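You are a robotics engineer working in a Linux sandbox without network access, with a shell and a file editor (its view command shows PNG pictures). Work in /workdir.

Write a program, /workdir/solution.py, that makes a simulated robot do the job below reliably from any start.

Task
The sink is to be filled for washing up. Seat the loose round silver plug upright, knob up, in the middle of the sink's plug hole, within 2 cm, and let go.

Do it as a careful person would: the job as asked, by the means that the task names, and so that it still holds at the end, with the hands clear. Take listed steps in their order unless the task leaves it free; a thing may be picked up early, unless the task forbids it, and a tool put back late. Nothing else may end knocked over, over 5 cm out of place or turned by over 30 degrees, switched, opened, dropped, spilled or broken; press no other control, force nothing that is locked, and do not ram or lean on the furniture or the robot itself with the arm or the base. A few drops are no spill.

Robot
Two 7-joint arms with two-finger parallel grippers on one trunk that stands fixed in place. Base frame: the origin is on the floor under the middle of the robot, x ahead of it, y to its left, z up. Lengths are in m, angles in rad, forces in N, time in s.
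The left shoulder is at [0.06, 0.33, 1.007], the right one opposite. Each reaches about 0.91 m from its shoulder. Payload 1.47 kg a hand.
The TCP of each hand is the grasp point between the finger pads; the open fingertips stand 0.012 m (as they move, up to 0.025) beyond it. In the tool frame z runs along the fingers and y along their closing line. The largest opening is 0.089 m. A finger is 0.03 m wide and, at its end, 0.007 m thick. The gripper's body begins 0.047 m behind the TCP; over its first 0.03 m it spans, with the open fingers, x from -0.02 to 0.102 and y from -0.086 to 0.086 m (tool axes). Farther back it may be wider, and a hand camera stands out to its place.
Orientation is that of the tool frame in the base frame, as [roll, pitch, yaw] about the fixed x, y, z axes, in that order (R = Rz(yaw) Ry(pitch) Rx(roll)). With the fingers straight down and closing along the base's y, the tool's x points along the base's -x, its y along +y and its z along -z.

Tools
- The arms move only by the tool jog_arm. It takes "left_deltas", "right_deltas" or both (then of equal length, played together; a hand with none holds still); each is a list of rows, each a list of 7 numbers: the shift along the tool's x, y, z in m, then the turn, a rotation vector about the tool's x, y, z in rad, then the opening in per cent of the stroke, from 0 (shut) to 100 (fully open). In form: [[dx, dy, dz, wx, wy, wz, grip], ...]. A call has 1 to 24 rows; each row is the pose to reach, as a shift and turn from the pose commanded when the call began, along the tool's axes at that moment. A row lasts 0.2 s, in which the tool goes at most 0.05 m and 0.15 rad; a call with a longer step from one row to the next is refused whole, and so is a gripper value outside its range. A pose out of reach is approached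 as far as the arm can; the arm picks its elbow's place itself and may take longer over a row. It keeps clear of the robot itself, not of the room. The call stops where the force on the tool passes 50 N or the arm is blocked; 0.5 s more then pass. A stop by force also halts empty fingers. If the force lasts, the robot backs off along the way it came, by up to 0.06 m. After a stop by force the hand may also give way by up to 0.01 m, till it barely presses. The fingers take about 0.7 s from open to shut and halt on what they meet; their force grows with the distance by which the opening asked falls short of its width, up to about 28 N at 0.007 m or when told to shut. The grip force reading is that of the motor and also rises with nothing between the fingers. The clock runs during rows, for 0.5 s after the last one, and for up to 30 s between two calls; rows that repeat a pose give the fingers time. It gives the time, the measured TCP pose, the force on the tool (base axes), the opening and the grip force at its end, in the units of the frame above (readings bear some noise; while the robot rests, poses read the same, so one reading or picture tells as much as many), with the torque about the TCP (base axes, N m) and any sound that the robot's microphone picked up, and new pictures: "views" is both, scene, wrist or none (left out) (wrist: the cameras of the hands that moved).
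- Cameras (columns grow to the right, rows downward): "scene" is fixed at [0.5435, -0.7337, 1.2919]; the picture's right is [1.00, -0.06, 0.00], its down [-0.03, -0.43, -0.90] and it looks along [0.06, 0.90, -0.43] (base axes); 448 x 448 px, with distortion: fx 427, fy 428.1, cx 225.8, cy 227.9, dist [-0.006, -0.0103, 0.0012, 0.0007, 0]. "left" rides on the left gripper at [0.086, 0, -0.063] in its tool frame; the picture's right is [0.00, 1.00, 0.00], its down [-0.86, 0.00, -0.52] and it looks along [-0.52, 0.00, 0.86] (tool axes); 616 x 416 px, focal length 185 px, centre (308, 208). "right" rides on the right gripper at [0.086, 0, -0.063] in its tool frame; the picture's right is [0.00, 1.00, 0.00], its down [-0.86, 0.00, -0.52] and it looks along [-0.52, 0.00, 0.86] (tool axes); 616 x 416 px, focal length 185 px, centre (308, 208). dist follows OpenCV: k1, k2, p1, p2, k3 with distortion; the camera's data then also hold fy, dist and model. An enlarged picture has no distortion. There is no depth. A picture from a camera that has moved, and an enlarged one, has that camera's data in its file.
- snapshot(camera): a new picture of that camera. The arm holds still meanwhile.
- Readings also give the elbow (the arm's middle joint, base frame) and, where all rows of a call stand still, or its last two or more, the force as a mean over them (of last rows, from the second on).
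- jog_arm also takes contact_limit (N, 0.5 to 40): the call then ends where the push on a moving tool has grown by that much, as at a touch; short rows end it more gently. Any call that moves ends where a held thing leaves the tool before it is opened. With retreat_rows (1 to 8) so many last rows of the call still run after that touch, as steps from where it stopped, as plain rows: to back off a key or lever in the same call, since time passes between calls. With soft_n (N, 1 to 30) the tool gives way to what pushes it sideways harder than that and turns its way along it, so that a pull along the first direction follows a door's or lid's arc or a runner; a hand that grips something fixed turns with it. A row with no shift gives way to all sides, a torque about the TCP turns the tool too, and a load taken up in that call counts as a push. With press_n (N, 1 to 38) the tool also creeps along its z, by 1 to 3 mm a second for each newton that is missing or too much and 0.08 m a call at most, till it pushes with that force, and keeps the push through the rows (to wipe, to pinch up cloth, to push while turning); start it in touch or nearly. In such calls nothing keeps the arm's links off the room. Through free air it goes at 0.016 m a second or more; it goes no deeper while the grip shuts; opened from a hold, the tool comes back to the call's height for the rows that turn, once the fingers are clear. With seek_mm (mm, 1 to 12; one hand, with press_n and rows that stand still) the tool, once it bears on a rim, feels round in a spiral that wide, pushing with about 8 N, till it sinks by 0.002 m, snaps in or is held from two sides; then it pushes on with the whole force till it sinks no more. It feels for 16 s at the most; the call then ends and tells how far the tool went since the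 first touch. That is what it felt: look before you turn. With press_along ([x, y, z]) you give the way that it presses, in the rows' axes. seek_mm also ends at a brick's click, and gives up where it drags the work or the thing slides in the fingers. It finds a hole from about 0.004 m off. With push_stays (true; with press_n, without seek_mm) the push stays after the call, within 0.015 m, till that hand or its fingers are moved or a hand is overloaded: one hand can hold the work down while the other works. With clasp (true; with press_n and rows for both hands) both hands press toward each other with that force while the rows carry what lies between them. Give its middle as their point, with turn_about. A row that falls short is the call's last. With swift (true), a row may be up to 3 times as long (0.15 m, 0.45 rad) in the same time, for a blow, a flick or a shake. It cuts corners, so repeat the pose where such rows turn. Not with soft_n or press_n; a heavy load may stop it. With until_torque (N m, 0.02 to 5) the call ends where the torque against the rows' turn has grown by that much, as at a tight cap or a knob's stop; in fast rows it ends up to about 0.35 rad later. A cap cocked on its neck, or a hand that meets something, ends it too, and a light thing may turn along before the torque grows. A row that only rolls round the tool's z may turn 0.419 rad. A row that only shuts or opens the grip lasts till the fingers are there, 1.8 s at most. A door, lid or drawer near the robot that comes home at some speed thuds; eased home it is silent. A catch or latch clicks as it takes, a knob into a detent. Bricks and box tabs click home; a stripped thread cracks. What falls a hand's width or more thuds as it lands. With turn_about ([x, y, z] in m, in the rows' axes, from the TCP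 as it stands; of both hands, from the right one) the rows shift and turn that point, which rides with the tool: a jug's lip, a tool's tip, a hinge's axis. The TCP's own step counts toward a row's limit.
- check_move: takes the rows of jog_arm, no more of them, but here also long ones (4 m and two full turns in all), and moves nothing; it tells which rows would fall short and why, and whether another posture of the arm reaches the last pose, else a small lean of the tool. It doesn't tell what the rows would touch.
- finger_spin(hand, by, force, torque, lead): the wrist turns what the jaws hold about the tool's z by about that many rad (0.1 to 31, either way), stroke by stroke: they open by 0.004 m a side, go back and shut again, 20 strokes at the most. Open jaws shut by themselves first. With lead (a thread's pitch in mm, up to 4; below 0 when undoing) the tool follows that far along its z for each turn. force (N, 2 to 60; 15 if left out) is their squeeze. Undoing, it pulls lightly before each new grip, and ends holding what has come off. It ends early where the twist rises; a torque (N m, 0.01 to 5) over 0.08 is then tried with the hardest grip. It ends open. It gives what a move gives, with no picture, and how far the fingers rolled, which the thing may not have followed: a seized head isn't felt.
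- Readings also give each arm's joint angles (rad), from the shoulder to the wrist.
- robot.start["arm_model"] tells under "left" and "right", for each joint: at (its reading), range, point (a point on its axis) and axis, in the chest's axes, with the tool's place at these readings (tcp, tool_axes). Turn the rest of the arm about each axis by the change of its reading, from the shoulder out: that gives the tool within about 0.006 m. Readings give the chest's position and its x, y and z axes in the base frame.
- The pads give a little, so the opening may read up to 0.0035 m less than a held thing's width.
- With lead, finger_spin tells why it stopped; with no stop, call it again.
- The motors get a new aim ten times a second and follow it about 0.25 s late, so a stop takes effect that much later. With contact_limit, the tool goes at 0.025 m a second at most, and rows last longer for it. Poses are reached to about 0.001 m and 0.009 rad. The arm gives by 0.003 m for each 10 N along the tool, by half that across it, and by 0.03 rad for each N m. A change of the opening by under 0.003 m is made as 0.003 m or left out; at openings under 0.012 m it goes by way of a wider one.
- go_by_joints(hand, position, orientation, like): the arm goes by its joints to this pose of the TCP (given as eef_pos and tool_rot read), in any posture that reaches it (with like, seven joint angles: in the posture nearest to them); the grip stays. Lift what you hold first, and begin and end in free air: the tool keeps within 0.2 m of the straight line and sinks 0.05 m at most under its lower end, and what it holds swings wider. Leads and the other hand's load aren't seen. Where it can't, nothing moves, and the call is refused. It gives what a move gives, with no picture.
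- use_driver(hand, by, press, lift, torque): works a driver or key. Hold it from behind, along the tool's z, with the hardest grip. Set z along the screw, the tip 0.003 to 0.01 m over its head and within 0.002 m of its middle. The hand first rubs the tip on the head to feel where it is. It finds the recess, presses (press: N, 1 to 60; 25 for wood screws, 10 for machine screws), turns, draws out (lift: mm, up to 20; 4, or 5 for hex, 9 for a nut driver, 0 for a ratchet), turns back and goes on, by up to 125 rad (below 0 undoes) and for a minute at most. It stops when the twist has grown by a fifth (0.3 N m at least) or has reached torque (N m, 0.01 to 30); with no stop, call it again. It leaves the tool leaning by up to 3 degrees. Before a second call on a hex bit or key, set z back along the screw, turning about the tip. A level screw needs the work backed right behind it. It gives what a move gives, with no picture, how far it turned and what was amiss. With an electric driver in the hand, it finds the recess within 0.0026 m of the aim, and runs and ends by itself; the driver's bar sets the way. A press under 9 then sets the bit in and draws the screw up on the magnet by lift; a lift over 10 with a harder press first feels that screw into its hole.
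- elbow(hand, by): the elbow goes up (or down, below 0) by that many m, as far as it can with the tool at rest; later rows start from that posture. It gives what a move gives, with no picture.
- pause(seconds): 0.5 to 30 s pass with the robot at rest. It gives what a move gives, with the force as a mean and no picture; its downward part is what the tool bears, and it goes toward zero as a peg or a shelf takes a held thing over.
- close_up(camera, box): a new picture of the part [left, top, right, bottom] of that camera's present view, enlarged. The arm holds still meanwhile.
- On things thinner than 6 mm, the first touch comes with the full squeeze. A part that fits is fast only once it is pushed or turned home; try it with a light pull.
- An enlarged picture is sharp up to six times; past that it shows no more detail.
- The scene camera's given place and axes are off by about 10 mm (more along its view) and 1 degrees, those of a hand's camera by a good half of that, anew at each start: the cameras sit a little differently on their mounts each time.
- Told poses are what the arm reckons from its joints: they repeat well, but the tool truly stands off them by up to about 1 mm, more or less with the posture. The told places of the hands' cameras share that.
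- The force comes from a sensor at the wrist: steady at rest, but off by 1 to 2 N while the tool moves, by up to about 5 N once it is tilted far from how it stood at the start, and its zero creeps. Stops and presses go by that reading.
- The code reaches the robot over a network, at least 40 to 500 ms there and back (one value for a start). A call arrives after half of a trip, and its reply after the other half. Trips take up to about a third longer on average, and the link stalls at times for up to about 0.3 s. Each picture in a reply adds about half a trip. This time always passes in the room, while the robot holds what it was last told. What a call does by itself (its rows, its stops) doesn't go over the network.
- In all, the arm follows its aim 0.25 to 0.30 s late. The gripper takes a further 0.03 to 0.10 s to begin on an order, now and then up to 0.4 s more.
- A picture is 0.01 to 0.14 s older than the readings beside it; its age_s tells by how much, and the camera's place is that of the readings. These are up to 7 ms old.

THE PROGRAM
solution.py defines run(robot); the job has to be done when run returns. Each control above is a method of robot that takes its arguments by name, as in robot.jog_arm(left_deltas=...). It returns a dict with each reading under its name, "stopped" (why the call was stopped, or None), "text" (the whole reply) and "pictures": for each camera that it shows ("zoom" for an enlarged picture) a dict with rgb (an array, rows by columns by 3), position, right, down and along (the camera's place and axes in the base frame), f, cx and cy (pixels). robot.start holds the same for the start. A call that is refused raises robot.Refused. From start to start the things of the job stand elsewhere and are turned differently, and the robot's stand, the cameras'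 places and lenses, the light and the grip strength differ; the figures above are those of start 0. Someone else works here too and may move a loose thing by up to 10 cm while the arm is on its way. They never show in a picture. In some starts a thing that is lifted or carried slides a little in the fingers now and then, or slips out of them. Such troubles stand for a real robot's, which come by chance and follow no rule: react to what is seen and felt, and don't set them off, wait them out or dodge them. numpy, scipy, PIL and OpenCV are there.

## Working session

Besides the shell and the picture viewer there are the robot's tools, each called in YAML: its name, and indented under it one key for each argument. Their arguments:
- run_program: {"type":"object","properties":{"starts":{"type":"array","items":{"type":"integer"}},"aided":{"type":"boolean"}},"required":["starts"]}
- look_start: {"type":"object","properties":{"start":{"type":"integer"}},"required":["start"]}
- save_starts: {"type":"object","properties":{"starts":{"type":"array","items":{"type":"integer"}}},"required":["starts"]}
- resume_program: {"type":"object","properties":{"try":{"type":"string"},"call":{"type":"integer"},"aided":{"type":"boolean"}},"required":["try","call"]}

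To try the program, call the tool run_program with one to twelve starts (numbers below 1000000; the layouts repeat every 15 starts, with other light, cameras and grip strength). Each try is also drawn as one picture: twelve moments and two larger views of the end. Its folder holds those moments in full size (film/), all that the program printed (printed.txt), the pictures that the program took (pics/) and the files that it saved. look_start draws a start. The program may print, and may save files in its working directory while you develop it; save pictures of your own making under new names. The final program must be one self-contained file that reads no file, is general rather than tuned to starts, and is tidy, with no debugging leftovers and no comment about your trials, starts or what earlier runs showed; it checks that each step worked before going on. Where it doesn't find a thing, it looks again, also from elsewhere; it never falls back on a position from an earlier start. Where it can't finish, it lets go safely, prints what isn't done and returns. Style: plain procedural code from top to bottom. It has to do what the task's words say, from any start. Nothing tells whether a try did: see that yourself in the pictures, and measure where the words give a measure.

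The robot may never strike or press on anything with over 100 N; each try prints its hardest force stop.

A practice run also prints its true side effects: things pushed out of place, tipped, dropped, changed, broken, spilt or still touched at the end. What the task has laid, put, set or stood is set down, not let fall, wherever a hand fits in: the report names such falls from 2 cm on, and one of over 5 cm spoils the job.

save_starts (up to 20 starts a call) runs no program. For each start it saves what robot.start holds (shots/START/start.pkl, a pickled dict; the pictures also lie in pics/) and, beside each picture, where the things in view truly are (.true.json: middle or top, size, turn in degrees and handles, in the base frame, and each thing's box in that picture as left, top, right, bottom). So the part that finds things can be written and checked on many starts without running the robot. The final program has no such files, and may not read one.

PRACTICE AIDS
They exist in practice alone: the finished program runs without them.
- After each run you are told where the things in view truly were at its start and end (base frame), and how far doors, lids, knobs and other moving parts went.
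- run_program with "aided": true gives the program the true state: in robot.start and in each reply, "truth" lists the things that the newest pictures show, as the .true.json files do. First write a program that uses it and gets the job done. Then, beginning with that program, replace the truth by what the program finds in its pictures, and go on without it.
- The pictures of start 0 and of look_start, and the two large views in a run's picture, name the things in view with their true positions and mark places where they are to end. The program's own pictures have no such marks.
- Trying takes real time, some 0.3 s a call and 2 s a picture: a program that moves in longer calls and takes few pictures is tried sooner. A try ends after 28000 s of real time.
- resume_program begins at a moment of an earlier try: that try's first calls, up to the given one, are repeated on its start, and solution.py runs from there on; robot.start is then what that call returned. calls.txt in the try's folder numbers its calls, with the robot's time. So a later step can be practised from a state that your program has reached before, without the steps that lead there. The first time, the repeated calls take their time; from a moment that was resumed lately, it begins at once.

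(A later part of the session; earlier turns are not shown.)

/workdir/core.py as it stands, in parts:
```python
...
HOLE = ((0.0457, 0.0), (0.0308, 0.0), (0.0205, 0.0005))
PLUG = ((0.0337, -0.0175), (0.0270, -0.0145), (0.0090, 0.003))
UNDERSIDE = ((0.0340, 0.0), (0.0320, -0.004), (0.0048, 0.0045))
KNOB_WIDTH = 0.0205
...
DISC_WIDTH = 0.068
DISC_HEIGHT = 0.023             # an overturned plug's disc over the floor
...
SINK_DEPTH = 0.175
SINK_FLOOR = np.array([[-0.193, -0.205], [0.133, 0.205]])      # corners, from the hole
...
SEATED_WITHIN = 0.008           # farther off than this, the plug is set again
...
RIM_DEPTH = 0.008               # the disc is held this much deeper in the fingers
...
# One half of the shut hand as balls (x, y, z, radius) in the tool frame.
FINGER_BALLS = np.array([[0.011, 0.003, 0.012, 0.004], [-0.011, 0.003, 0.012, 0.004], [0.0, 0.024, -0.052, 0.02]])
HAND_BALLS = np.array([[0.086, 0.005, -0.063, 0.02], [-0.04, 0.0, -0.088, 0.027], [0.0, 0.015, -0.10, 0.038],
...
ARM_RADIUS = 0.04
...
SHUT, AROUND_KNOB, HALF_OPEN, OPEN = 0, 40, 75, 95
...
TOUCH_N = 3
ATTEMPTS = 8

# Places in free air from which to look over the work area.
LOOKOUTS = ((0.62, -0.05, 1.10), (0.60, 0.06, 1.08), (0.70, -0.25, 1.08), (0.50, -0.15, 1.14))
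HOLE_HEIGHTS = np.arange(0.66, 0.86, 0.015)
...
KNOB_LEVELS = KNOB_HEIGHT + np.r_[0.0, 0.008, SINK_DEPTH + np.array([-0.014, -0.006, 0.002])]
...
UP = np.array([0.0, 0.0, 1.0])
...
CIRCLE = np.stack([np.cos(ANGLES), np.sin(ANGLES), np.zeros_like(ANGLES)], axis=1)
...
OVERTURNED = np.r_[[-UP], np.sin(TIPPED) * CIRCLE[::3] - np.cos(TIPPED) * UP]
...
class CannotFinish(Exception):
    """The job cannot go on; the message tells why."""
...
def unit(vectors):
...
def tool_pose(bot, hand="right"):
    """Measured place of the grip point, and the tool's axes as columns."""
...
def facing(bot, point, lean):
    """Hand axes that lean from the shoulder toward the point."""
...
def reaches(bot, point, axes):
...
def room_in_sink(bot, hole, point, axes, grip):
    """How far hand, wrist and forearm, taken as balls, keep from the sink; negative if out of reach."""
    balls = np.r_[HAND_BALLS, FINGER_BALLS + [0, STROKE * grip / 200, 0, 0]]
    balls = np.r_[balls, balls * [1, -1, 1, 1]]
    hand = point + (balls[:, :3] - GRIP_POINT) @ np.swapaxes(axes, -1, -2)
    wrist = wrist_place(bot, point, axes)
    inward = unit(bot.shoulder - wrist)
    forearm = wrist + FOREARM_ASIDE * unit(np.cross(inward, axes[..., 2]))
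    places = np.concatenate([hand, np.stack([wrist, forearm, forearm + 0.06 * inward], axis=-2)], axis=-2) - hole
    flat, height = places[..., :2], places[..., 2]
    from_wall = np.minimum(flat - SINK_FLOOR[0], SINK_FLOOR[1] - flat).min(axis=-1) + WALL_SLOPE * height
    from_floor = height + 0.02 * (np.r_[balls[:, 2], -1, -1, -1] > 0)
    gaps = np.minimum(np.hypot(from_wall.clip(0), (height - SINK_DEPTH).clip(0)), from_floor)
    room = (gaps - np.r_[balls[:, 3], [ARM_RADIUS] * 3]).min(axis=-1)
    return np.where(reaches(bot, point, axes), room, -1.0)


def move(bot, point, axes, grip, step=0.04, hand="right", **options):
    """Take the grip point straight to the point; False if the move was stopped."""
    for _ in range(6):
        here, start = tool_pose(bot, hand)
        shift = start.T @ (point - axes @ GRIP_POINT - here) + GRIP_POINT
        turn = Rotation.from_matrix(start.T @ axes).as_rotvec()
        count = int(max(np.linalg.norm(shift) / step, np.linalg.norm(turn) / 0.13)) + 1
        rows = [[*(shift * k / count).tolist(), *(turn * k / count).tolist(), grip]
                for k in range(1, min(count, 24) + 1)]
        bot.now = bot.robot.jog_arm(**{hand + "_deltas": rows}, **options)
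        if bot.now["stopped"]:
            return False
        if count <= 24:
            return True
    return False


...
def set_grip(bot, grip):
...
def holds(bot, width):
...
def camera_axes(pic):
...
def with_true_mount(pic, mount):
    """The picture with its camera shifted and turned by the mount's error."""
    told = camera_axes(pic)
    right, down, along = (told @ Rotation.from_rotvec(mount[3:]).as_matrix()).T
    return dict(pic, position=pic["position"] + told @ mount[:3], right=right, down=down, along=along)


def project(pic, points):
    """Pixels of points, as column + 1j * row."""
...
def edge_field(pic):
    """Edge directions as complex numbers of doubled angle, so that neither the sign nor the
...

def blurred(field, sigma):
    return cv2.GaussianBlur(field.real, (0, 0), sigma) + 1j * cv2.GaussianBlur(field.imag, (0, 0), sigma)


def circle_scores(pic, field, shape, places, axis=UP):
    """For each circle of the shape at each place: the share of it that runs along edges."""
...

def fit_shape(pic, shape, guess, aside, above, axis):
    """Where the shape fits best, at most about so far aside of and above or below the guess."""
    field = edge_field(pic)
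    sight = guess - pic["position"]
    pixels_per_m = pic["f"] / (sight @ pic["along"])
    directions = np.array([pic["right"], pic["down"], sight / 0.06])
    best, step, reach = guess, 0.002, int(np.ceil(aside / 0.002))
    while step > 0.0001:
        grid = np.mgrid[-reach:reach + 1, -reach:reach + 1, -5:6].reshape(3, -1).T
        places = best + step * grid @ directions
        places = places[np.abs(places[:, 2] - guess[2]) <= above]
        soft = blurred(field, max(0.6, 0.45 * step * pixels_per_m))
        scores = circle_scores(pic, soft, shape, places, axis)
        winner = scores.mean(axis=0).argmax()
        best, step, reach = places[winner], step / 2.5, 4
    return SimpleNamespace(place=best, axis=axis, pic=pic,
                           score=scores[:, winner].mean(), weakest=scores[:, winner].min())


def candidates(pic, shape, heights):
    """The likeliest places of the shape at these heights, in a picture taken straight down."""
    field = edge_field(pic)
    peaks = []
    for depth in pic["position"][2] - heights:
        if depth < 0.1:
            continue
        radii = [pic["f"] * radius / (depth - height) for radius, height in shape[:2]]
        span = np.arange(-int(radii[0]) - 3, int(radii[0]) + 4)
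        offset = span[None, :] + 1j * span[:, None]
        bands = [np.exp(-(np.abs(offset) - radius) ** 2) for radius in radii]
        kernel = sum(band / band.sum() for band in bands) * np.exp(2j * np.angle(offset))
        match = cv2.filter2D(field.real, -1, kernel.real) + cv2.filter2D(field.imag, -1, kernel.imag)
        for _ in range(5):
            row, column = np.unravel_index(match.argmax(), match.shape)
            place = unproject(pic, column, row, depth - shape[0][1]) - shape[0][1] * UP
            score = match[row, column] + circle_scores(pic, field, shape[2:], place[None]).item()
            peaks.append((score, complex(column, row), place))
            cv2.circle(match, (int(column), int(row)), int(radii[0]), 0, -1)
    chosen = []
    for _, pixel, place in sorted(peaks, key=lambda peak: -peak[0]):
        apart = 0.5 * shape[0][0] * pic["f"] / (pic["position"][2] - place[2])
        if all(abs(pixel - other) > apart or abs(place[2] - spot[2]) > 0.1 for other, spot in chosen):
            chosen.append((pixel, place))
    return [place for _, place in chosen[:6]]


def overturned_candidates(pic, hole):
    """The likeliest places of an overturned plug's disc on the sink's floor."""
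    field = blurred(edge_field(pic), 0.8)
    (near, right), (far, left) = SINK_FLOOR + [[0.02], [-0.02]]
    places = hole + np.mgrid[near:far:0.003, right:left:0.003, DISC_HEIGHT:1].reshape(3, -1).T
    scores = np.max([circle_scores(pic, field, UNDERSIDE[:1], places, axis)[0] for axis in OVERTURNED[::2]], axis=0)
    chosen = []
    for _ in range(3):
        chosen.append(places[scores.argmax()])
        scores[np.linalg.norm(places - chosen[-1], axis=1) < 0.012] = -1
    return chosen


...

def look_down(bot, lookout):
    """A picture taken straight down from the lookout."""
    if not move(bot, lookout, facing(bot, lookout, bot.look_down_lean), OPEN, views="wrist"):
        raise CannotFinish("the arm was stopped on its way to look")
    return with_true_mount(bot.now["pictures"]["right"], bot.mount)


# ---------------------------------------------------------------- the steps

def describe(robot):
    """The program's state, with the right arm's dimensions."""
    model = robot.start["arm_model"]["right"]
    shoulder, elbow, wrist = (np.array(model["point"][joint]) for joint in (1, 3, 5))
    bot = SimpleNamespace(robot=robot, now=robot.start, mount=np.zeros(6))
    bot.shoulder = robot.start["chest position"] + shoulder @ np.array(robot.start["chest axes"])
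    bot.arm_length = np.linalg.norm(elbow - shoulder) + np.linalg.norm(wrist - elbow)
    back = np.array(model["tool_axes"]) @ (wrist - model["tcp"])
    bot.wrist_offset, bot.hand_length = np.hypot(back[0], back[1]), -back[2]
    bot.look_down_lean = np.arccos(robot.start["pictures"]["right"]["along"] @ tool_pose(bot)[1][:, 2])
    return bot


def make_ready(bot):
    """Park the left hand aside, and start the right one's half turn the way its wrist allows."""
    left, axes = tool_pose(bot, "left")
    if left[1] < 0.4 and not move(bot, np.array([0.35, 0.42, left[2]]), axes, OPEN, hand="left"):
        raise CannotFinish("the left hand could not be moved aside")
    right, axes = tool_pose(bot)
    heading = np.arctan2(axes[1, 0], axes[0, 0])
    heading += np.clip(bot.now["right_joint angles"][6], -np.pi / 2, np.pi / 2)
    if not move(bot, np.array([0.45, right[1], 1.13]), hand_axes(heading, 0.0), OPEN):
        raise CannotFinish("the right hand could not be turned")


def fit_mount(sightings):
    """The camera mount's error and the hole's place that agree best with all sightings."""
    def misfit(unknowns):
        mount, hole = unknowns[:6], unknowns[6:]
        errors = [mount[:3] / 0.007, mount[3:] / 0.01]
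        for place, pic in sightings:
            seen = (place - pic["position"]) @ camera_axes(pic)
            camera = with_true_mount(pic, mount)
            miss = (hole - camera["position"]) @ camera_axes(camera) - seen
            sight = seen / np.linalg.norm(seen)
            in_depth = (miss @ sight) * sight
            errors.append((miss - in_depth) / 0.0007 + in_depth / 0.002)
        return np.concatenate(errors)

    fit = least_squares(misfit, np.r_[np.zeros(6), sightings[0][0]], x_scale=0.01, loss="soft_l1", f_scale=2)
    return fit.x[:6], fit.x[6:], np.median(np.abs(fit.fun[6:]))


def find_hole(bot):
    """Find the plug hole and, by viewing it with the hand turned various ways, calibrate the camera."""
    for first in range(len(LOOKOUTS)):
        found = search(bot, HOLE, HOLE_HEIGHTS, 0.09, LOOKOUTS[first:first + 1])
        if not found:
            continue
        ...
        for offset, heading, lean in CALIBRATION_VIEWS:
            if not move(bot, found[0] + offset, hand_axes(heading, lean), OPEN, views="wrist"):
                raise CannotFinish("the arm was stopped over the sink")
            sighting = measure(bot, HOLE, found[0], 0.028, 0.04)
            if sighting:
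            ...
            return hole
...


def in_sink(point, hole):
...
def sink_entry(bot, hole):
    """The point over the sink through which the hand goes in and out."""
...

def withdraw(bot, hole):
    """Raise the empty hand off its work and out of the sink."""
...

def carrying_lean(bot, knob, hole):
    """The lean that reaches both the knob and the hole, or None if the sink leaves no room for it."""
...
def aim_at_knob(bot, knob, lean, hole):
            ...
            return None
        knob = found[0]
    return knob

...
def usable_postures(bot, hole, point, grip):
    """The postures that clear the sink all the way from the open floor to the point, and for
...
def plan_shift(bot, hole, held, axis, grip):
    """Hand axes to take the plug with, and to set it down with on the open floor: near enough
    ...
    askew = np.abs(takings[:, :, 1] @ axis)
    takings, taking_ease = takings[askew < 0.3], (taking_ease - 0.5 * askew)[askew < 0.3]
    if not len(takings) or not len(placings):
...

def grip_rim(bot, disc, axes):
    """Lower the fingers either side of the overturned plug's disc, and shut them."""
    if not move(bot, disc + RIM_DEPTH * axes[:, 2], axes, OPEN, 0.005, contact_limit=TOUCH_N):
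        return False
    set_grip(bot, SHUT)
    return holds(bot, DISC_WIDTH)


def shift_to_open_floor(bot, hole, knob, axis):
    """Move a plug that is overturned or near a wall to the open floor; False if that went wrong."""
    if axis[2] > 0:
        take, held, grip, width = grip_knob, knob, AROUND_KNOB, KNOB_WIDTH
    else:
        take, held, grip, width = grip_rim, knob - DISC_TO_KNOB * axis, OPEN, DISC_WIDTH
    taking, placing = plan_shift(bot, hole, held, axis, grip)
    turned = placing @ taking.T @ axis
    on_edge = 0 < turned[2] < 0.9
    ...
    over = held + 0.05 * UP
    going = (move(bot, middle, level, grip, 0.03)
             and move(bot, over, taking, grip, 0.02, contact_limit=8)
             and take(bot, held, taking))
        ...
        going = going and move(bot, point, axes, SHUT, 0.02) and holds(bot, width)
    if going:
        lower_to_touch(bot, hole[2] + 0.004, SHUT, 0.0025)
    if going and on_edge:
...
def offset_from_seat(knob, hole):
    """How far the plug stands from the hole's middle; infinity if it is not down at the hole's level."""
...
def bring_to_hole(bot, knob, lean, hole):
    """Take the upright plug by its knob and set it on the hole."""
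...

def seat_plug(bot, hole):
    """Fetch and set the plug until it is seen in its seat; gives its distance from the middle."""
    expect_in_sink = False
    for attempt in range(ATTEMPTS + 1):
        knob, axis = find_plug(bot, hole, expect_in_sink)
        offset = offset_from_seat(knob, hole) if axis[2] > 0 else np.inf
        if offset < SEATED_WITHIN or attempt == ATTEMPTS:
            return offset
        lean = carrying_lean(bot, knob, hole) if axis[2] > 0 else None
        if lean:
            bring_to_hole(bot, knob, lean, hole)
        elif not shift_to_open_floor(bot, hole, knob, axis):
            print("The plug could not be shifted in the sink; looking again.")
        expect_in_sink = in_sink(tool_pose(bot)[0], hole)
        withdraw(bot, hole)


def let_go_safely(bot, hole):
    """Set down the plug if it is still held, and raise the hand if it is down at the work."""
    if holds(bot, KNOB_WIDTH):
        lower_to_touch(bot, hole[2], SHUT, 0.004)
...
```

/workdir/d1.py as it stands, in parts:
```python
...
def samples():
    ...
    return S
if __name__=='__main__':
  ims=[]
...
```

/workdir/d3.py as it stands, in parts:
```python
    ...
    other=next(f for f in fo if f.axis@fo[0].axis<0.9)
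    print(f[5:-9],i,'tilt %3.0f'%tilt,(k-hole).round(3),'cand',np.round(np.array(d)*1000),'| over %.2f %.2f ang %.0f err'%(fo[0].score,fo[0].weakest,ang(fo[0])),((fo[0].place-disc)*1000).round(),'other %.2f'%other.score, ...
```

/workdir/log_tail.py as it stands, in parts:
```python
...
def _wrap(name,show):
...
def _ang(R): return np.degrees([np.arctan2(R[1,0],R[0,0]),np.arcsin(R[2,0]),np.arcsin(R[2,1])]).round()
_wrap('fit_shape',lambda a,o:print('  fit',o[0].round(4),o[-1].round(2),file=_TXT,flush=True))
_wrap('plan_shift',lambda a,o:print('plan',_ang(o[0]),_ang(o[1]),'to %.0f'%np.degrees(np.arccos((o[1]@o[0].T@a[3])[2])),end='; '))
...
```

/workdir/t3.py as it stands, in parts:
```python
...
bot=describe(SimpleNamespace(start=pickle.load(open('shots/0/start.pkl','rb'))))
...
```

```bash
cd /workdir && cat > d4.py <<'E'
from d1 import *
from core import *
import time
def clutter(pic,field,places,axis,r=0.016,h=0.003):
    across = unit(np.cross(axis, [1.0, 0.0, 0.0]))
    ring = CIRCLE @ np.array([across, np.cross(axis, across), axis])
    px=project(pic,places[:,None]+r*ring+h*axis)
    return map_coordinates(np.abs(field),[px.imag,px.real],order=1).mean(axis=1)
def cands(pic,hole,w,n=3):
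    field = blurred(edge_field(pic), 0.8)
    (near, right), (far, left) = SINK_FLOOR + [[0.01], [-0.01]]
    places = hole + np.mgrid[near:far:0.003, right:left:0.003, DISC_HEIGHT:1].reshape(3, -1).T
    scores = np.max([circle_scores(pic, field, UNDERSIDE[:1], places, axis)[0]-w*clutter(pic,field,places,axis) for axis in OVERTURNED[::2]], axis=0)
    chosen = []
    for _ in range(n):
        chosen.append((places[scores.argmax()],scores.max()))
        scores[np.linalg.norm(places - chosen[-1][0], axis=1) < 0.012] = -1
    return chosen
for f,i,tilt,hole,k,a,view,z in samples():
    if (tilt>20 and i>2) or (tilt<20 and not ('015_start0' in f or '017_start1' in f)) : continue
    disc=k-0.0175*a
    out=''
    for w in (0.5,1):
        g=cands(view,hole,w)
        out+=' | '+' '.join('%3.0f:%.2f'%(np.linalg.norm((x-disc)[:2])*1000,s) for x,s in g)
    ray=lambda zz:z['position']+(disc-z['position'])*(zz-z['position'][2])/(disc[2]-z['position'][2])
    fo=max([fit_shape(z,UNDERSIDE,ray(hole[2]+DISC_HEIGHT),0.008,0.004,ax) for ax in OVERTURNED],key=lambda f:f.score)
    c=clutter(z,blurred(edge_field(z),1.5),fo.place[None],fo.axis)[0]
    print(f[5:-9],i,'tilt %3.0f'%tilt,out,'| over %.2f %.2f clutter %.2f'%(fo.score,fo.weakest,c),flush=True)
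E
python3 d4.py
```

```text
015_start0 0 tilt 138  |  68:0.48   6:0.41  97:0.40 |  97:0.40 106:0.37 126:0.37 | over 0.57 0.43 clutter 0.04
015_start0 1 tilt 138  |  73:0.47 168:0.41 119:0.38 | 130:0.37 145:0.37 117:0.36 | over 0.51 0.39 clutter 0.03
015_start0 2 tilt 138  |   3:0.53  60:0.50  71:0.48 | 103:0.40 107:0.38  95:0.36 | over 0.63 0.36 clutter 0.04
015_start0 3 tilt   0  |  73:0.49  88:0.43  63:0.42 |  63:0.42  82:0.39  92:0.37 | over 0.47 0.20 clutter 0.16
015_start0 4 tilt   0  |  86:0.49 105:0.39  77:0.39 | 105:0.39 124:0.37 161:0.36 | over 0.44 0.38 clutter 0.11
015_start0 5 tilt   0  |   3:0.57  83:0.54  71:0.50 |   3:0.40  84:0.38  93:0.37 | over 0.43 0.11 clutter 0.13
015_start0 6 tilt   0  | 158:0.40 164:0.37 168:0.37 | 158:0.40 164:0.37 168:0.37 | over 0.51 0.43 clutter 0.34
015_start0 7 tilt   0  |  11:0.42 224:0.40 158:0.39 | 158:0.39 176:0.38 199:0.36 | over 0.54 0.49 clutter 0.12
015_start0 8 tilt   0  |   8:0.45  13:0.42   4:0.40 | 171:0.38 175:0.37 163:0.36 | over 0.54 0.45 clutter 0.35
017_start1 0 tilt   0  |   2:0.41 138:0.39 141:0.38 | 138:0.39 141:0.38 137:0.38 | over 0.48 0.27 clutter 0.28
017_start1 1 tilt   0  | 150:0.43 129:0.40 141:0.38 | 150:0.43 129:0.40 141:0.38 | over 0.36 0.06 clutter 0.08
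017_start1 2 tilt   0  | 164:0.40 163:0.39 161:0.38 | 164:0.40 163:0.39 161:0.38 | over 0.47 0.27 clutter 0.22
017_start1 3 tilt   0  | 141:0.39 141:0.39   4:0.39 | 141:0.39 141:0.39 126:0.36 | over 0.47 0.24 clutter 0.30
017_start1 4 tilt   0  | 150:0.41 134:0.40 138:0.37 | 150:0.41 134:0.40 138:0.37 | over 0.37 0.12 clutter 0.08
017_start1 5 tilt   0  | 165:0.40 164:0.39 160:0.38 | 165:0.40 164:0.39 160:0.38 | over 0.47 0.26 clutter 0.20
017_start1 6 tilt   0  | 188:0.39 179:0.38 184:0.36 | 188:0.39 179:0.38 184:0.36 | over 0.35 0.28 clutter 0.27
017_start1 7 tilt   0  |  13:0.52 203:0.42  26:0.40 | 203:0.42 183:0.39 219:0.37 | over 0.46 0.24 clutter 0.06
017_start1 8 tilt   0  | 186:0.39 183:0.39 184:0.37 | 186:0.39 183:0.39 184:0.37 | over 0.50 0.37 clutter 0.20
017_start1 9 tilt   0  | 168:0.39 160:0.38 164:0.37 | 167:0.39 160:0.38 164:0.37 | over 0.48 0.27 clutter 0.21
017_start1 10 tilt   0  |  12:0.49   8:0.43 181:0.42 | 181:0.42 163:0.40 196:0.36 | over 0.50 0.39 clutter 0.08
017_start1 11 tilt   0  |   8:0.45  10:0.44 169:0.40 | 169:0.40 164:0.39 175:0.38 | over 0.53 0.33 clutter 0.26
017_start5 0 tilt 139  | 178:0.46 190:0.40   6:0.38 | 165:0.37 205:0.37 208:0.35 | over 0.53 0.36 clutter 0.16
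017_start5 1 tilt 139  |   3:0.65 180:0.49 367:0.41 |   3:0.53 159:0.39 157:0.39 | over 0.67 0.56 clutter 0.14
017_start5 2 tilt 139  | 190:0.54 190:0.49 179:0.42 | 266:0.37 258:0.36 267:0.36 | over 0.44 0.34 clutter 0.38
017_start8 0 tilt 139  |  92:0.50  67:0.43 104:0.41 |  67:0.43 113:0.37  80:0.36 | over 0.56 0.45 clutter 0.13
017_start8 1 tilt 139  | 104:0.49 124:0.41  94:0.41 | 124:0.41 106:0.39 116:0.35 | over 0.55 0.45 clutter 0.11
017_start8 2 tilt 139  |   3:0.67  92:0.55 104:0.52 |  61:0.41   1:0.40  58:0.38 | over 0.61 0.36 clutter 0.11
018_start24 0 tilt 139  |   2:0.51 157:0.47  52:0.40 |  52:0.40  52:0.31  95:0.31 | over 0.68 0.40 clutter 0.02
018_start24 1 tilt 139  | 168:0.47  64:0.38 200:0.36 |  64:0.38 103:0.36  91:0.34 | over 0.80 0.74 clutter 0.04
018_start24 2 tilt 139  |   1:0.56 161:0.52 172:0.47 |  57:0.40   1:0.40  90:0.39 | over 0.64 0.40 clutter 0.02
```

```bash
cd /workdir && cat > d5.py <<'E'
from d1 import *
from core import *
import time
def no_hole(pic,field,hole):
    rows,cols=field.shape
    off=np.arange(cols)[None,:]+1j*np.arange(rows)[:,None]-project(pic,hole)
    R=pic['f']*0.05/((hole-pic['position'])@pic['along'])
    conc=(np.abs(off)<R)&(np.abs(np.angle(field*np.conj(off)**2))<0.6)
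    return np.where(conc,0,field)
def cands(pic,hole,shape,blur,step,n=4):
    field = no_hole(pic,edge_field(pic),hole)
    if blur: field=blurred(field, blur)
    (near, right), (far, left) = SINK_FLOOR + [[0.01], [-0.01]]
    places = hole + np.mgrid[near:far:step, right:left:step, DISC_HEIGHT:1].reshape(3, -1).T
    scores = np.max([circle_scores(pic, field, shape, places, axis).mean(axis=0) for axis in OVERTURNED[::2]], axis=0)
    chosen = []
    for _ in range(n):
        chosen.append((places[scores.argmax()],scores.max()))
        scores[np.linalg.norm(places - chosen[-1][0], axis=1) < 0.015] = -1
    return chosen
def job(s):
    f,i,tilt,hole,k,a,view,z=s
    disc=k-0.0175*a
    out=''
    for sh,b,st in ((UNDERSIDE[:1],0.6,0.003),(UNDERSIDE[::2],0.6,0.003),(UNDERSIDE,0.6,0.003),(UNDERSIDE,0,0.002)):
        g=cands(view,hole,sh,b,st,3)
        out+=' | '+' '.join('%3.0f:%.2f'%(np.linalg.norm((x-disc)[:2])*1000,s) for x,s in g)
    return '%s %d %.0f'%(f[5:-9],i,tilt)+out
if __name__=='__main__':
    from multiprocessing import Pool
    for o in Pool(4).map(job,[s for s in samples() if s[2]>20 and s[1]<3]): print(o)
E
nproc; python3 d5.py
```

```text
2
015_start0 0 138 |   3:0.65 162:0.47 135:0.44 |   4:0.54 158:0.36 176:0.29 |   4:0.56 158:0.35 162:0.34 |   2:0.67 162:0.38 156:0.36
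015_start0 1 138 | 168:0.48 210:0.48   4:0.48 |   6:0.45 237:0.40 194:0.36 |   2:0.39 210:0.36 185:0.34 |   1:0.47 209:0.38 187:0.35
015_start0 2 138 |   3:0.80 218:0.55 216:0.55 | 220:0.55 216:0.55 222:0.53 |   1:0.58 217:0.53 219:0.50 |   1:0.63 217:0.54 227:0.52
017_start5 0 139 |   6:0.57  88:0.45 377:0.45 |   3:0.54 167:0.34 357:0.32 |   5:0.52  14:0.36 167:0.33 |   5:0.58  13:0.40  90:0.35
017_start5 1 139 |   3:0.79 367:0.51 373:0.50 |   1:0.54 399:0.42 136:0.37 |   1:0.60 373:0.38 136:0.37 |   2:0.70 374:0.40  14:0.39
017_start5 2 139 |  64:0.64   5:0.56  88:0.54 |  64:0.58  85:0.53  41:0.49 |  64:0.54  82:0.50  41:0.49 |  62:0.56  44:0.52  88:0.51
017_start8 0 139 |   6:0.73  12:0.51  61:0.46 |   6:0.45 147:0.36  25:0.36 |   6:0.44 144:0.35 229:0.35 |   6:0.50 229:0.38 135:0.36
017_start8 1 139 |   7:0.52 229:0.47 231:0.44 |   3:0.44 259:0.39 219:0.37 |   3:0.41 229:0.38 217:0.37 |   0:0.46 230:0.42 228:0.39
017_start8 2 139 |   3:0.95 227:0.59 230:0.56 |   5:0.69 227:0.56 227:0.54 |   2:0.72 224:0.51 228:0.51 |   2:0.79 226:0.53 227:0.52
018_start24 0 139 |   2:0.75  15:0.47 322:0.46 |   2:0.68  77:0.39  64:0.32 |   2:0.68  77:0.37  15:0.33 |   1:0.80  76:0.37 323:0.34
018_start24 1 139 |   2:0.55 320:0.49 200:0.45 |   2:0.62 345:0.41 221:0.41 |   2:0.56 160:0.39 218:0.38 |   1:0.62 161:0.41 219:0.38
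018_start24 2 139 |   1:0.75 188:0.60 195:0.60 | 188:0.59 195:0.57 183:0.57 | 188:0.55 183:0.55   6:0.53 |   4:0.60 188:0.57 181:0.55
```

```bash
cd /workdir && python3 - <<'E'
s=open('core.py').read()
def rep(a,b,n=1):
    global s
    assert s.count(a)==n,(a,s.count(a))
    s=s.replace(a,b)
def between(a,b,new):
    global s
    i=s.index(a);j=s.index(b,i)
    s=s[:i]+new+s[j:]
rep("[[0.011, 0.003, 0.012, 0.004], [-0.011, 0.003, 0.012, 0.004],","[[0.011, 0.003, 0.018, 0.004], [-0.011, 0.003, 0.018, 0.004],")
rep("ATTEMPTS = 8","ATTEMPTS = 12")
rep('''    """How far hand, wrist and forearm, taken as balls, keep from the sink; negative if out of reach."""''',
'''    """How far hand, wrist and forearm, taken as balls, keep from the sink's walls and rim;
    negative if they meet its floor or the point is out of reach."""''')
between("    from_floor = height","def move(",'''    radii = np.r_[balls[:, 3], [ARM_RADIUS] * 3]
    room = (np.hypot(from_wall.clip(0), (height - SINK_DEPTH).clip(0)) - radii).min(axis=-1)
    return np.where(reaches(bot, point, axes) & (height > radii).all(axis=-1), room, -1.0)


''')
rep('''def blurred(field, sigma):''','''def edges_apart_from_hole(pic, hole):
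    """The edge field less the plug hole's own rings."""
    field = edge_field(pic)
    rows, columns = np.indices(field.shape)
    outward = columns + 1j * rows - project(pic, hole)
    on_hole = np.abs(outward) < 1.1 * HOLE[0][0] * pic["f"] / ((hole - pic["position"]) @ pic["along"])
    return np.where(on_hole & (np.abs(np.angle(field * np.conj(outward) ** 2)) < 0.6), 0, field)


def blurred(field, sigma):''')
between("def fit_shape(","def candidates(",'''def fit_shape(pic, field, shape, guess, aside, above, axis=UP):
    """Where the shape fits best, at most about so far aside of and above or below the guess."""
    sight = guess - pic["position"]
    pixels_per_m = pic["f"] / (sight @ pic["along"])
    directions = np.array([pic["right"], pic["down"], sight / 0.06])
    best, step, reach = guess, 0.002, int(np.ceil(aside / 0.002))
    while step > 0.0001:
        grid = np.mgrid[-reach:reach + 1, -reach:reach + 1, -5:6].reshape(3, -1).T
        places = best + step * grid @ directions
        places = places[np.abs(places[:, 2] - guess[2]) <= above]
        soft = blurred(field, max(0.6, 0.45 * step * pixels_per_m))
        scores = circle_scores(pic, soft, shape, places, axis)
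        winner = scores.mean(axis=0).argmax()
        best, step, reach = places[winner], step / 2.5, 4
    score, weakest = scores[:, winner].mean(), scores[:, winner].min()
    return SimpleNamespace(place=best, axis=axis, pic=pic, score=score, convincing=score > 0.45 and weakest > 0.3)


''')
between("def overturned_candidates(","# ---------------------------------------------------------------- the steps",'''def look_down(bot, lookout):
    """A picture taken straight down from the lookout."""
    if not move(bot, lookout, facing(bot, lookout, bot.look_down_lean), OPEN, views="wrist"):
        raise CannotFinish("the arm was stopped on its way to look")
    return with_true_mount(bot.now["pictures"]["right"], bot.mount)


def enlarge(bot, point, radius):
    """An enlarged picture of what lies within the radius of the point, or None if that is out of view."""
    view = with_true_mount(bot.now["pictures"]["right"], bot.mount)
    rows, columns = view["rgb"].shape[:2]
    depth = (point - view["position"]) @ view["along"]
    if depth < 0.05:
        return None
    middle = project(view, point)
    if not (0 < middle.real < columns and 0 < middle.imag < rows):
        return None
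    half_high = int(np.clip(view["f"] * (radius + 0.012) / depth, rows / 12, rows / 2))
    half_wide = half_high * columns // rows
    column = int(np.clip(middle.real, half_wide, columns - half_wide))
    row = int(np.clip(middle.imag, half_high, rows - half_high))
    box = [column - half_wide, row - half_high, column + half_wide, row + half_high]
    return with_true_mount(bot.robot.close_up(camera="right", box=box)["pictures"]["zoom"], bot.mount)


def measure(bot, shape, guess, aside, above):
    """The level shape's fit in an enlarged picture round the guess, or None if it is not there."""
    pic = enlarge(bot, guess, shape[0][0] + aside)
    if pic is None:
        return None
    fit = fit_shape(pic, edge_field(pic), shape, guess, aside, above)
    return fit if fit.convincing else None


def spot(bot, view, shape, heights, above):
    """The first convincing fit of the level shape near these heights, or None."""
    for guess in candidates(view, shape, heights):
        fit = measure(bot, shape, guess, 0.008, above)
        if fit:
            return fit
    return None


def spot_upright_plug(bot, view, hole):
    return spot(bot, view, PLUG, hole[2] + KNOB_LEVELS, 0.02)


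def spot_overturned_plug(bot, view, hole):
    """The fit of the plug's underside anywhere on the sink's floor, or None."""
    field = blurred(edges_apart_from_hole(view, hole), 0.6)
    (near, right), (far, left) = SINK_FLOOR + [[0.01], [-0.01]]
    places = hole + np.mgrid[near:far:0.003, right:left:0.003, DISC_HEIGHT:1].reshape(3, -1).T
    scores = np.max([circle_scores(view, field, UNDERSIDE[:1], places, axis)[0] for axis in OVERTURNED[::2]], axis=0)
    fits = []
    for _ in range(4):
        guess = places[scores.argmax()]
        scores[np.linalg.norm(places - guess, axis=1) < 0.015] = -1
        pic = enlarge(bot, guess, DISC_WIDTH / 2 + 0.008)
        if pic is not None:
            field = edges_apart_from_hole(pic, hole)
            fits += [fit_shape(pic, field, UNDERSIDE, guess, 0.008, 0.004, axis) for axis in OVERTURNED]
    return max((fit for fit in fits if fit.convincing), key=lambda fit: fit.score, default=None)


''')
rep('''        for place, pic in sightings:
            seen = (place - pic["position"]) @ camera_axes(pic)
            camera = with_true_mount(pic, mount)
''','''        for sighting in sightings:
            seen = (sighting.place - sighting.pic["position"]) @ camera_axes(sighting.pic)
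            camera = with_true_mount(sighting.pic, mount)
''')
rep("sightings[0][0]]","sightings[0].place]")
rep('''    for first in range(len(LOOKOUTS)):
        found = search(bot, HOLE, HOLE_HEIGHTS, 0.09, LOOKOUTS[first:first + 1])
''','''    for lookout in LOOKOUTS:
        found = spot(bot, look_down(bot, lookout), HOLE, HOLE_HEIGHTS, 0.09)
''')
rep("LOOKOUTS = ((0.62, -0.05, 1.10), (0.60, 0.06, 1.08), (0.70, -0.25, 1.08), (0.50, -0.15, 1.14))","LOOKOUTS = np.array([[0.62, -0.05, 1.10], [0.60, 0.06, 1.08], [0.70, -0.25, 1.08], [0.50, -0.15, 1.14]])")
rep("found[0] + offset","found.place + offset")
rep("measure(bot, HOLE, found[0],","measure(bot, HOLE, found.place,")
rep("        knob = found[0]\n","        knob = found.place\n")
between("def withdraw(","def carrying_lean(",'''def go_over_sink(bot, hole, grip):
    entry = sink_entry(bot, hole)
    return move(bot, entry, facing(bot, entry, bot.look_down_lean), grip, 0.03)


def withdraw(bot, hole):
    """Raise the empty hand off its work and out of the sink."""
    here, axes = tool_pose(bot)
    clear = move(bot, here + 0.05 * UP, axes, AROUND_KNOB, 0.015)
    if not clear or in_sink(here, hole) and not go_over_sink(bot, hole, HALF_OPEN):
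        raise CannotFinish("the hand was stopped as it drew back")


def find_plug(bot, hole, sink_first):
    """The plug's fit: its axis, and the place of its knob or, if it is overturned, of its disc."""
    views = sink_entry(bot, hole) + [[0.0, 0.0, 0.02], [-0.04, 0.07, 0.02], [-0.04, -0.07, 0.02]]
    sink = [(search, view) for search in (spot_upright_plug, spot_overturned_plug) for view in views]
    worktop = [(spot_upright_plug, lookout) for lookout in LOOKOUTS]
    for search, lookout in sink + worktop if sink_first else worktop + sink:
        plug = search(bot, look_down(bot, lookout), hole)
        if plug:
            return plug
    raise CannotFinish("the plug was not found")


''')
between("def grip_rim(","    turned = placing",'''def grip_rim(bot, disc, axes):
    """Lower the fingers either side of the overturned plug's disc, and shut them."""
    point = disc + RIM_DEPTH * axes[:, 2]
    move(bot, point, axes, OPEN, 0.005, contact_limit=TOUCH_N)
    if np.linalg.norm(tool_pose(bot)[0] - point) > RIM_DEPTH:
        return False
    set_grip(bot, SHUT)
    return holds(bot, DISC_WIDTH)


def shift_to_open_floor(bot, hole, plug):
    """Move a plug that is overturned or near a wall to the open floor; False if that went wrong."""
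    held, axis = plug.place, plug.axis
    take, grip, width = (grip_knob, AROUND_KNOB, KNOB_WIDTH) if axis[2] > 0 else (grip_rim, OPEN, DISC_WIDTH)
    taking, placing = plan_shift(bot, hole, held, axis, grip)
''')
rep("    going = (move(bot, middle, level, grip, 0.03)\n","    going = (go_over_sink(bot, hole, grip)\n             and move(bot, middle, level, grip, 0.03)\n")
between("def seat_plug(","def let_go_safely(",'''def seat_plug(bot, hole):
    """Fetch and set the plug until it is seen in its seat; gives its distance from the middle."""
    sink_first = False
    for attempt in range(ATTEMPTS + 1):
        plug = find_plug(bot, hole, sink_first)
        upright = plug.axis[2] > 0
        offset = offset_from_seat(plug.place, hole) if upright else np.inf
        if offset < SEATED_WITHIN or attempt == ATTEMPTS:
            return offset
        lean = carrying_lean(bot, plug.place, hole) if upright else None
        if lean:
            bring_to_hole(bot, plug.place, lean, hole)
        elif not shift_to_open_floor(bot, hole, plug):
            print("The plug could not be shifted in the sink; looking again.")
        from_hole = (tool_pose(bot)[0] - hole)[:2]
        sink_first = np.all((SINK_FLOOR[0] < from_hole) & (from_hole < SINK_FLOOR[1]))
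        withdraw(bot, hole)


''')
open('core.py','w').write(s)
E
cat t3.py; grep -n "def holds" -A3 core.py
```

```text
exec(open('core.py').read())
import pickle,time
bot=describe(SimpleNamespace(start=pickle.load(open('shots/0/start.pkl','rb'))))
def ang(R): return np.degrees([np.arctan2(R[1,0],R[0,0]),np.arcsin(R[2,0]),np.arcsin(R[2,1])]).round()
def rfp(bot,hole,point,grip):
    start, axes = open_floor(bot, hole)
    turns = Rotation.from_matrix(axes.T @ POSTURES).as_rotvec()
    return np.min([room_in_sink(bot, hole, start + share * (point - start), axes @ Rotation.from_rotvec(share * turns).as_matrix(), grip) for share in (0.25, 0.5, 0.75, 1.0)], axis=0)
for hole in (np.array([0.823,-0.275,0.74]),np.array([0.873,-0.225,0.74])):
 print(hole)
 for x in (-0.06,-0.075,-0.09):
  rooms={y:rfp(bot,hole,hole+[x,y,0.023],95) for y in (-0.06,0,0.06)}
  rel={y:rfp(bot,hole,hole+[x,y,0.03],95) for y in (-0.06,0,0.06)}
  for y in rooms:
   for az in (90,-90):
    a,t=np.radians([az,139]);n=np.array([np.sin(t)*np.cos(a),np.sin(t)*np.sin(a),np.cos(t)])
    ok=(rooms[y]>0.01)&(np.abs(POSTURES[:,:,1]@n)<0.25)
    res=[]
    for y2 in rel:
        nt=n@POSTURES[ok]   # in tool
        ups=POSTURES[rel[y2]>0.01][:,2,:]
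        u=nt@ups.T
        res.append(round(np.degrees(np.arccos(u.max()))))
    print(x,y,az,res)
163:def holds(bot, width):
164-    return abs(bot.now["right_width"] - width) < 0.004 and bot.now["right_grip_force"] > 5
165-
166-
```

```bash
cd /workdir && python3 - <<'E'
s=open('core.py').read()
a='''    return abs(bot.now["right_width"] - width) < 0.004 and bot.now["right_grip_force"] > 5'''
assert a in s
s=s.replace(a,'''    return 0.8 * width < bot.now["right_width"] < width + 0.004 and bot.now["right_grip_force"] > 5''')
open('core.py','w').write(s)
E
cat > t4.py <<'E'
exec(open('core.py').read())
import pickle,time
bot=describe(SimpleNamespace(start=pickle.load(open('shots/0/start.pkl','rb'))))
for hole in (np.array([0.823,-0.225,0.74]),np.array([0.873,-0.225,0.74])):
  print(hole,' cell: n postures for 180 | share of azimuths with askew<.3 / <.55 | upright')
  for x in (0.06,0.03,0,-0.05,-0.1,-0.13,-0.15,-0.165):
    row=''
    for y in (-0.175,-0.15,-0.1,0,0.1,0.15,0.175):
        P,e=usable_postures(bot,hole,hole+[x,y,0.023],OPEN)
        K,e=usable_postures(bot,hole,hole+[x,y,0.023],AROUND_KNOB)
        if len(P):
            sk=np.abs(P[:,:,1]@OVERTURNED.T).min(axis=0)
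            row+=' %s %3.0f/%3.0f %s |'%('Y' if sk[0]<.3 else 'n',100*(sk[1:]<.3).mean(),100*(sk[1:]<.55).mean(),'U' if len(K) else '-')
        else: row+=' -  --/ -- %s |'%('U' if len(K) else '-')
    print('%6.3f'%x,row)
E
python3 t4.py
```

```text
[ 0.823 -0.225  0.74 ]  cell: n postures for 180 | share of azimuths with askew<.3 / <.55 | upright
 0.060  -  --/ -- U | Y  79/100 U | Y 100/100 U | Y 100/100 U | Y  67/100 U | -  --/ -- - | -  --/ -- - |
 0.030  Y  71/ 83 U | Y 100/100 U | Y 100/100 U | Y 100/100 U | Y 100/100 U | Y  42/ 75 U | -  --/ -- U |
 0.000  Y  75/ 88 U | Y 100/100 U | Y 100/100 U | Y 100/100 U | Y 100/100 U | Y 100/100 U | Y  67/ 83 U |
-0.050  Y  83/100 U | Y 100/100 U | Y 100/100 U | Y 100/100 U | Y 100/100 U | Y 100/100 U | Y  79/100 U |
-0.100  Y  88/100 U | Y 100/100 U | Y 100/100 U | Y 100/100 U | Y 100/100 U | Y 100/100 U | Y  83/100 U |
-0.130  Y  75/100 U | Y 100/100 U | Y 100/100 U | Y 100/100 U | Y 100/100 U | Y 100/100 U | Y  67/100 U |
-0.150  -  --/ -- U | Y  96/100 U | Y 100/100 U | Y 100/100 U | Y 100/100 U | Y  88/100 U | -  --/ -- U |
-0.165  -  --/ -- U | Y  71/ 79 U | Y  96/100 U | Y  96/100 U | Y  83/100 U | Y  67/ 83 U | -  --/ -- U |
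[ 0.873 -0.225  0.74 ]  cell: n postures for 180 | share of azimuths with askew<.3 / <.55 | upright
 0.060  -  --/ -- - | -  --/ -- - | -  --/ -- - | -  --/ -- - | -  --/ -- - | -  --/ -- - | -  --/ -- - |
 0.030  -  --/ -- - | -  --/ -- U | Y  33/ 71 U | -  --/ -- - | -  --/ -- - | -  --/ -- - | -  --/ -- - |
 0.000  -  --/ -- U | Y 100/100 U | Y 100/100 U | Y 100/100 U | -  --/ -- - | -  --/ -- - | -  --/ -- - |
-0.050  Y  71/ 83 U | Y 100/100 U | Y 100/100 U | Y 100/100 U | Y 100/100 U | Y 100/100 U | Y  67/ 79 U |
-0.100  Y  83/100 U | Y 100/100 U | Y 100/100 U | Y 100/100 U | Y 100/100 U | Y 100/100 U | Y  71/ 92 U |
-0.130  -  --/ -- U | Y  96/100 U | Y 100/100 U | Y 100/100 U | Y 100/100 U | Y  88/100 U | -  --/ -- U |
-0.150  -  --/ -- U | Y  83/100 U | Y 100/100 U | Y 100/100 U | Y  79/ 96 U | Y  79/ 88 U | -  --/ -- U |
-0.165  -  --/ -- U | Y  71/ 79 U | Y  92/100 U | Y  67/ 88 U | -  --/ -- U | -  --/ -- U | -  --/ -- - |
```

```bash
cd /workdir && python3 - <<'E'
s=open('core.py').read()
def rep(a,b,n=1):
    global s
    assert s.count(a)==n,(a,s.count(a))
    s=s.replace(a,b)
rep("takings[askew < 0.3], (taking_ease - 0.5 * askew)[askew < 0.3]","takings[askew < 0.55], (taking_ease - 4 * askew ** 2)[askew < 0.55]")
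rep("    if going:\n        lower_to_touch","    if holds(bot, width):\n        lower_to_touch")
open('core.py','w').write(s)
s=open('log_tail.py').read()
rep("""_wrap('fit_shape',lambda a,o:print('  fit',o[0].round(4),o[-1].round(2),file=_TXT,flush=True))""",
"""_wrap('fit_shape',lambda a,o:print('  fit',o.place.round(4),o.axis.round(2),'%.2f'%o.score,o.convincing,file=_TXT,flush=True) if o.score>0.4 or o.axis[2]>0 else 0)
def _tr(bot,hole):
    for t in bot.now.get('truth',[]):
        if t['name']=='plug': return ' (true %s %.0f)'%((np.array(t['handles'][0])-hole).round(3),t['tilt'])
    return ''
_wrap('find_plug',lambda a,o:print('PLUG',(o.place-a[1]).round(3),'up' if o.axis[2]>0 else o.axis.round(2),'%.2f'%o.score+_tr(a[0],a[1]),end='; '))""")
open('log_tail.py','w').write(s)
E
cat core.py tumble_tail.py log_tail.py > solution.py; python3 -c "import ast;ast.parse(open('/workdir/solution.py').read())"
```

```text
(no output)
```

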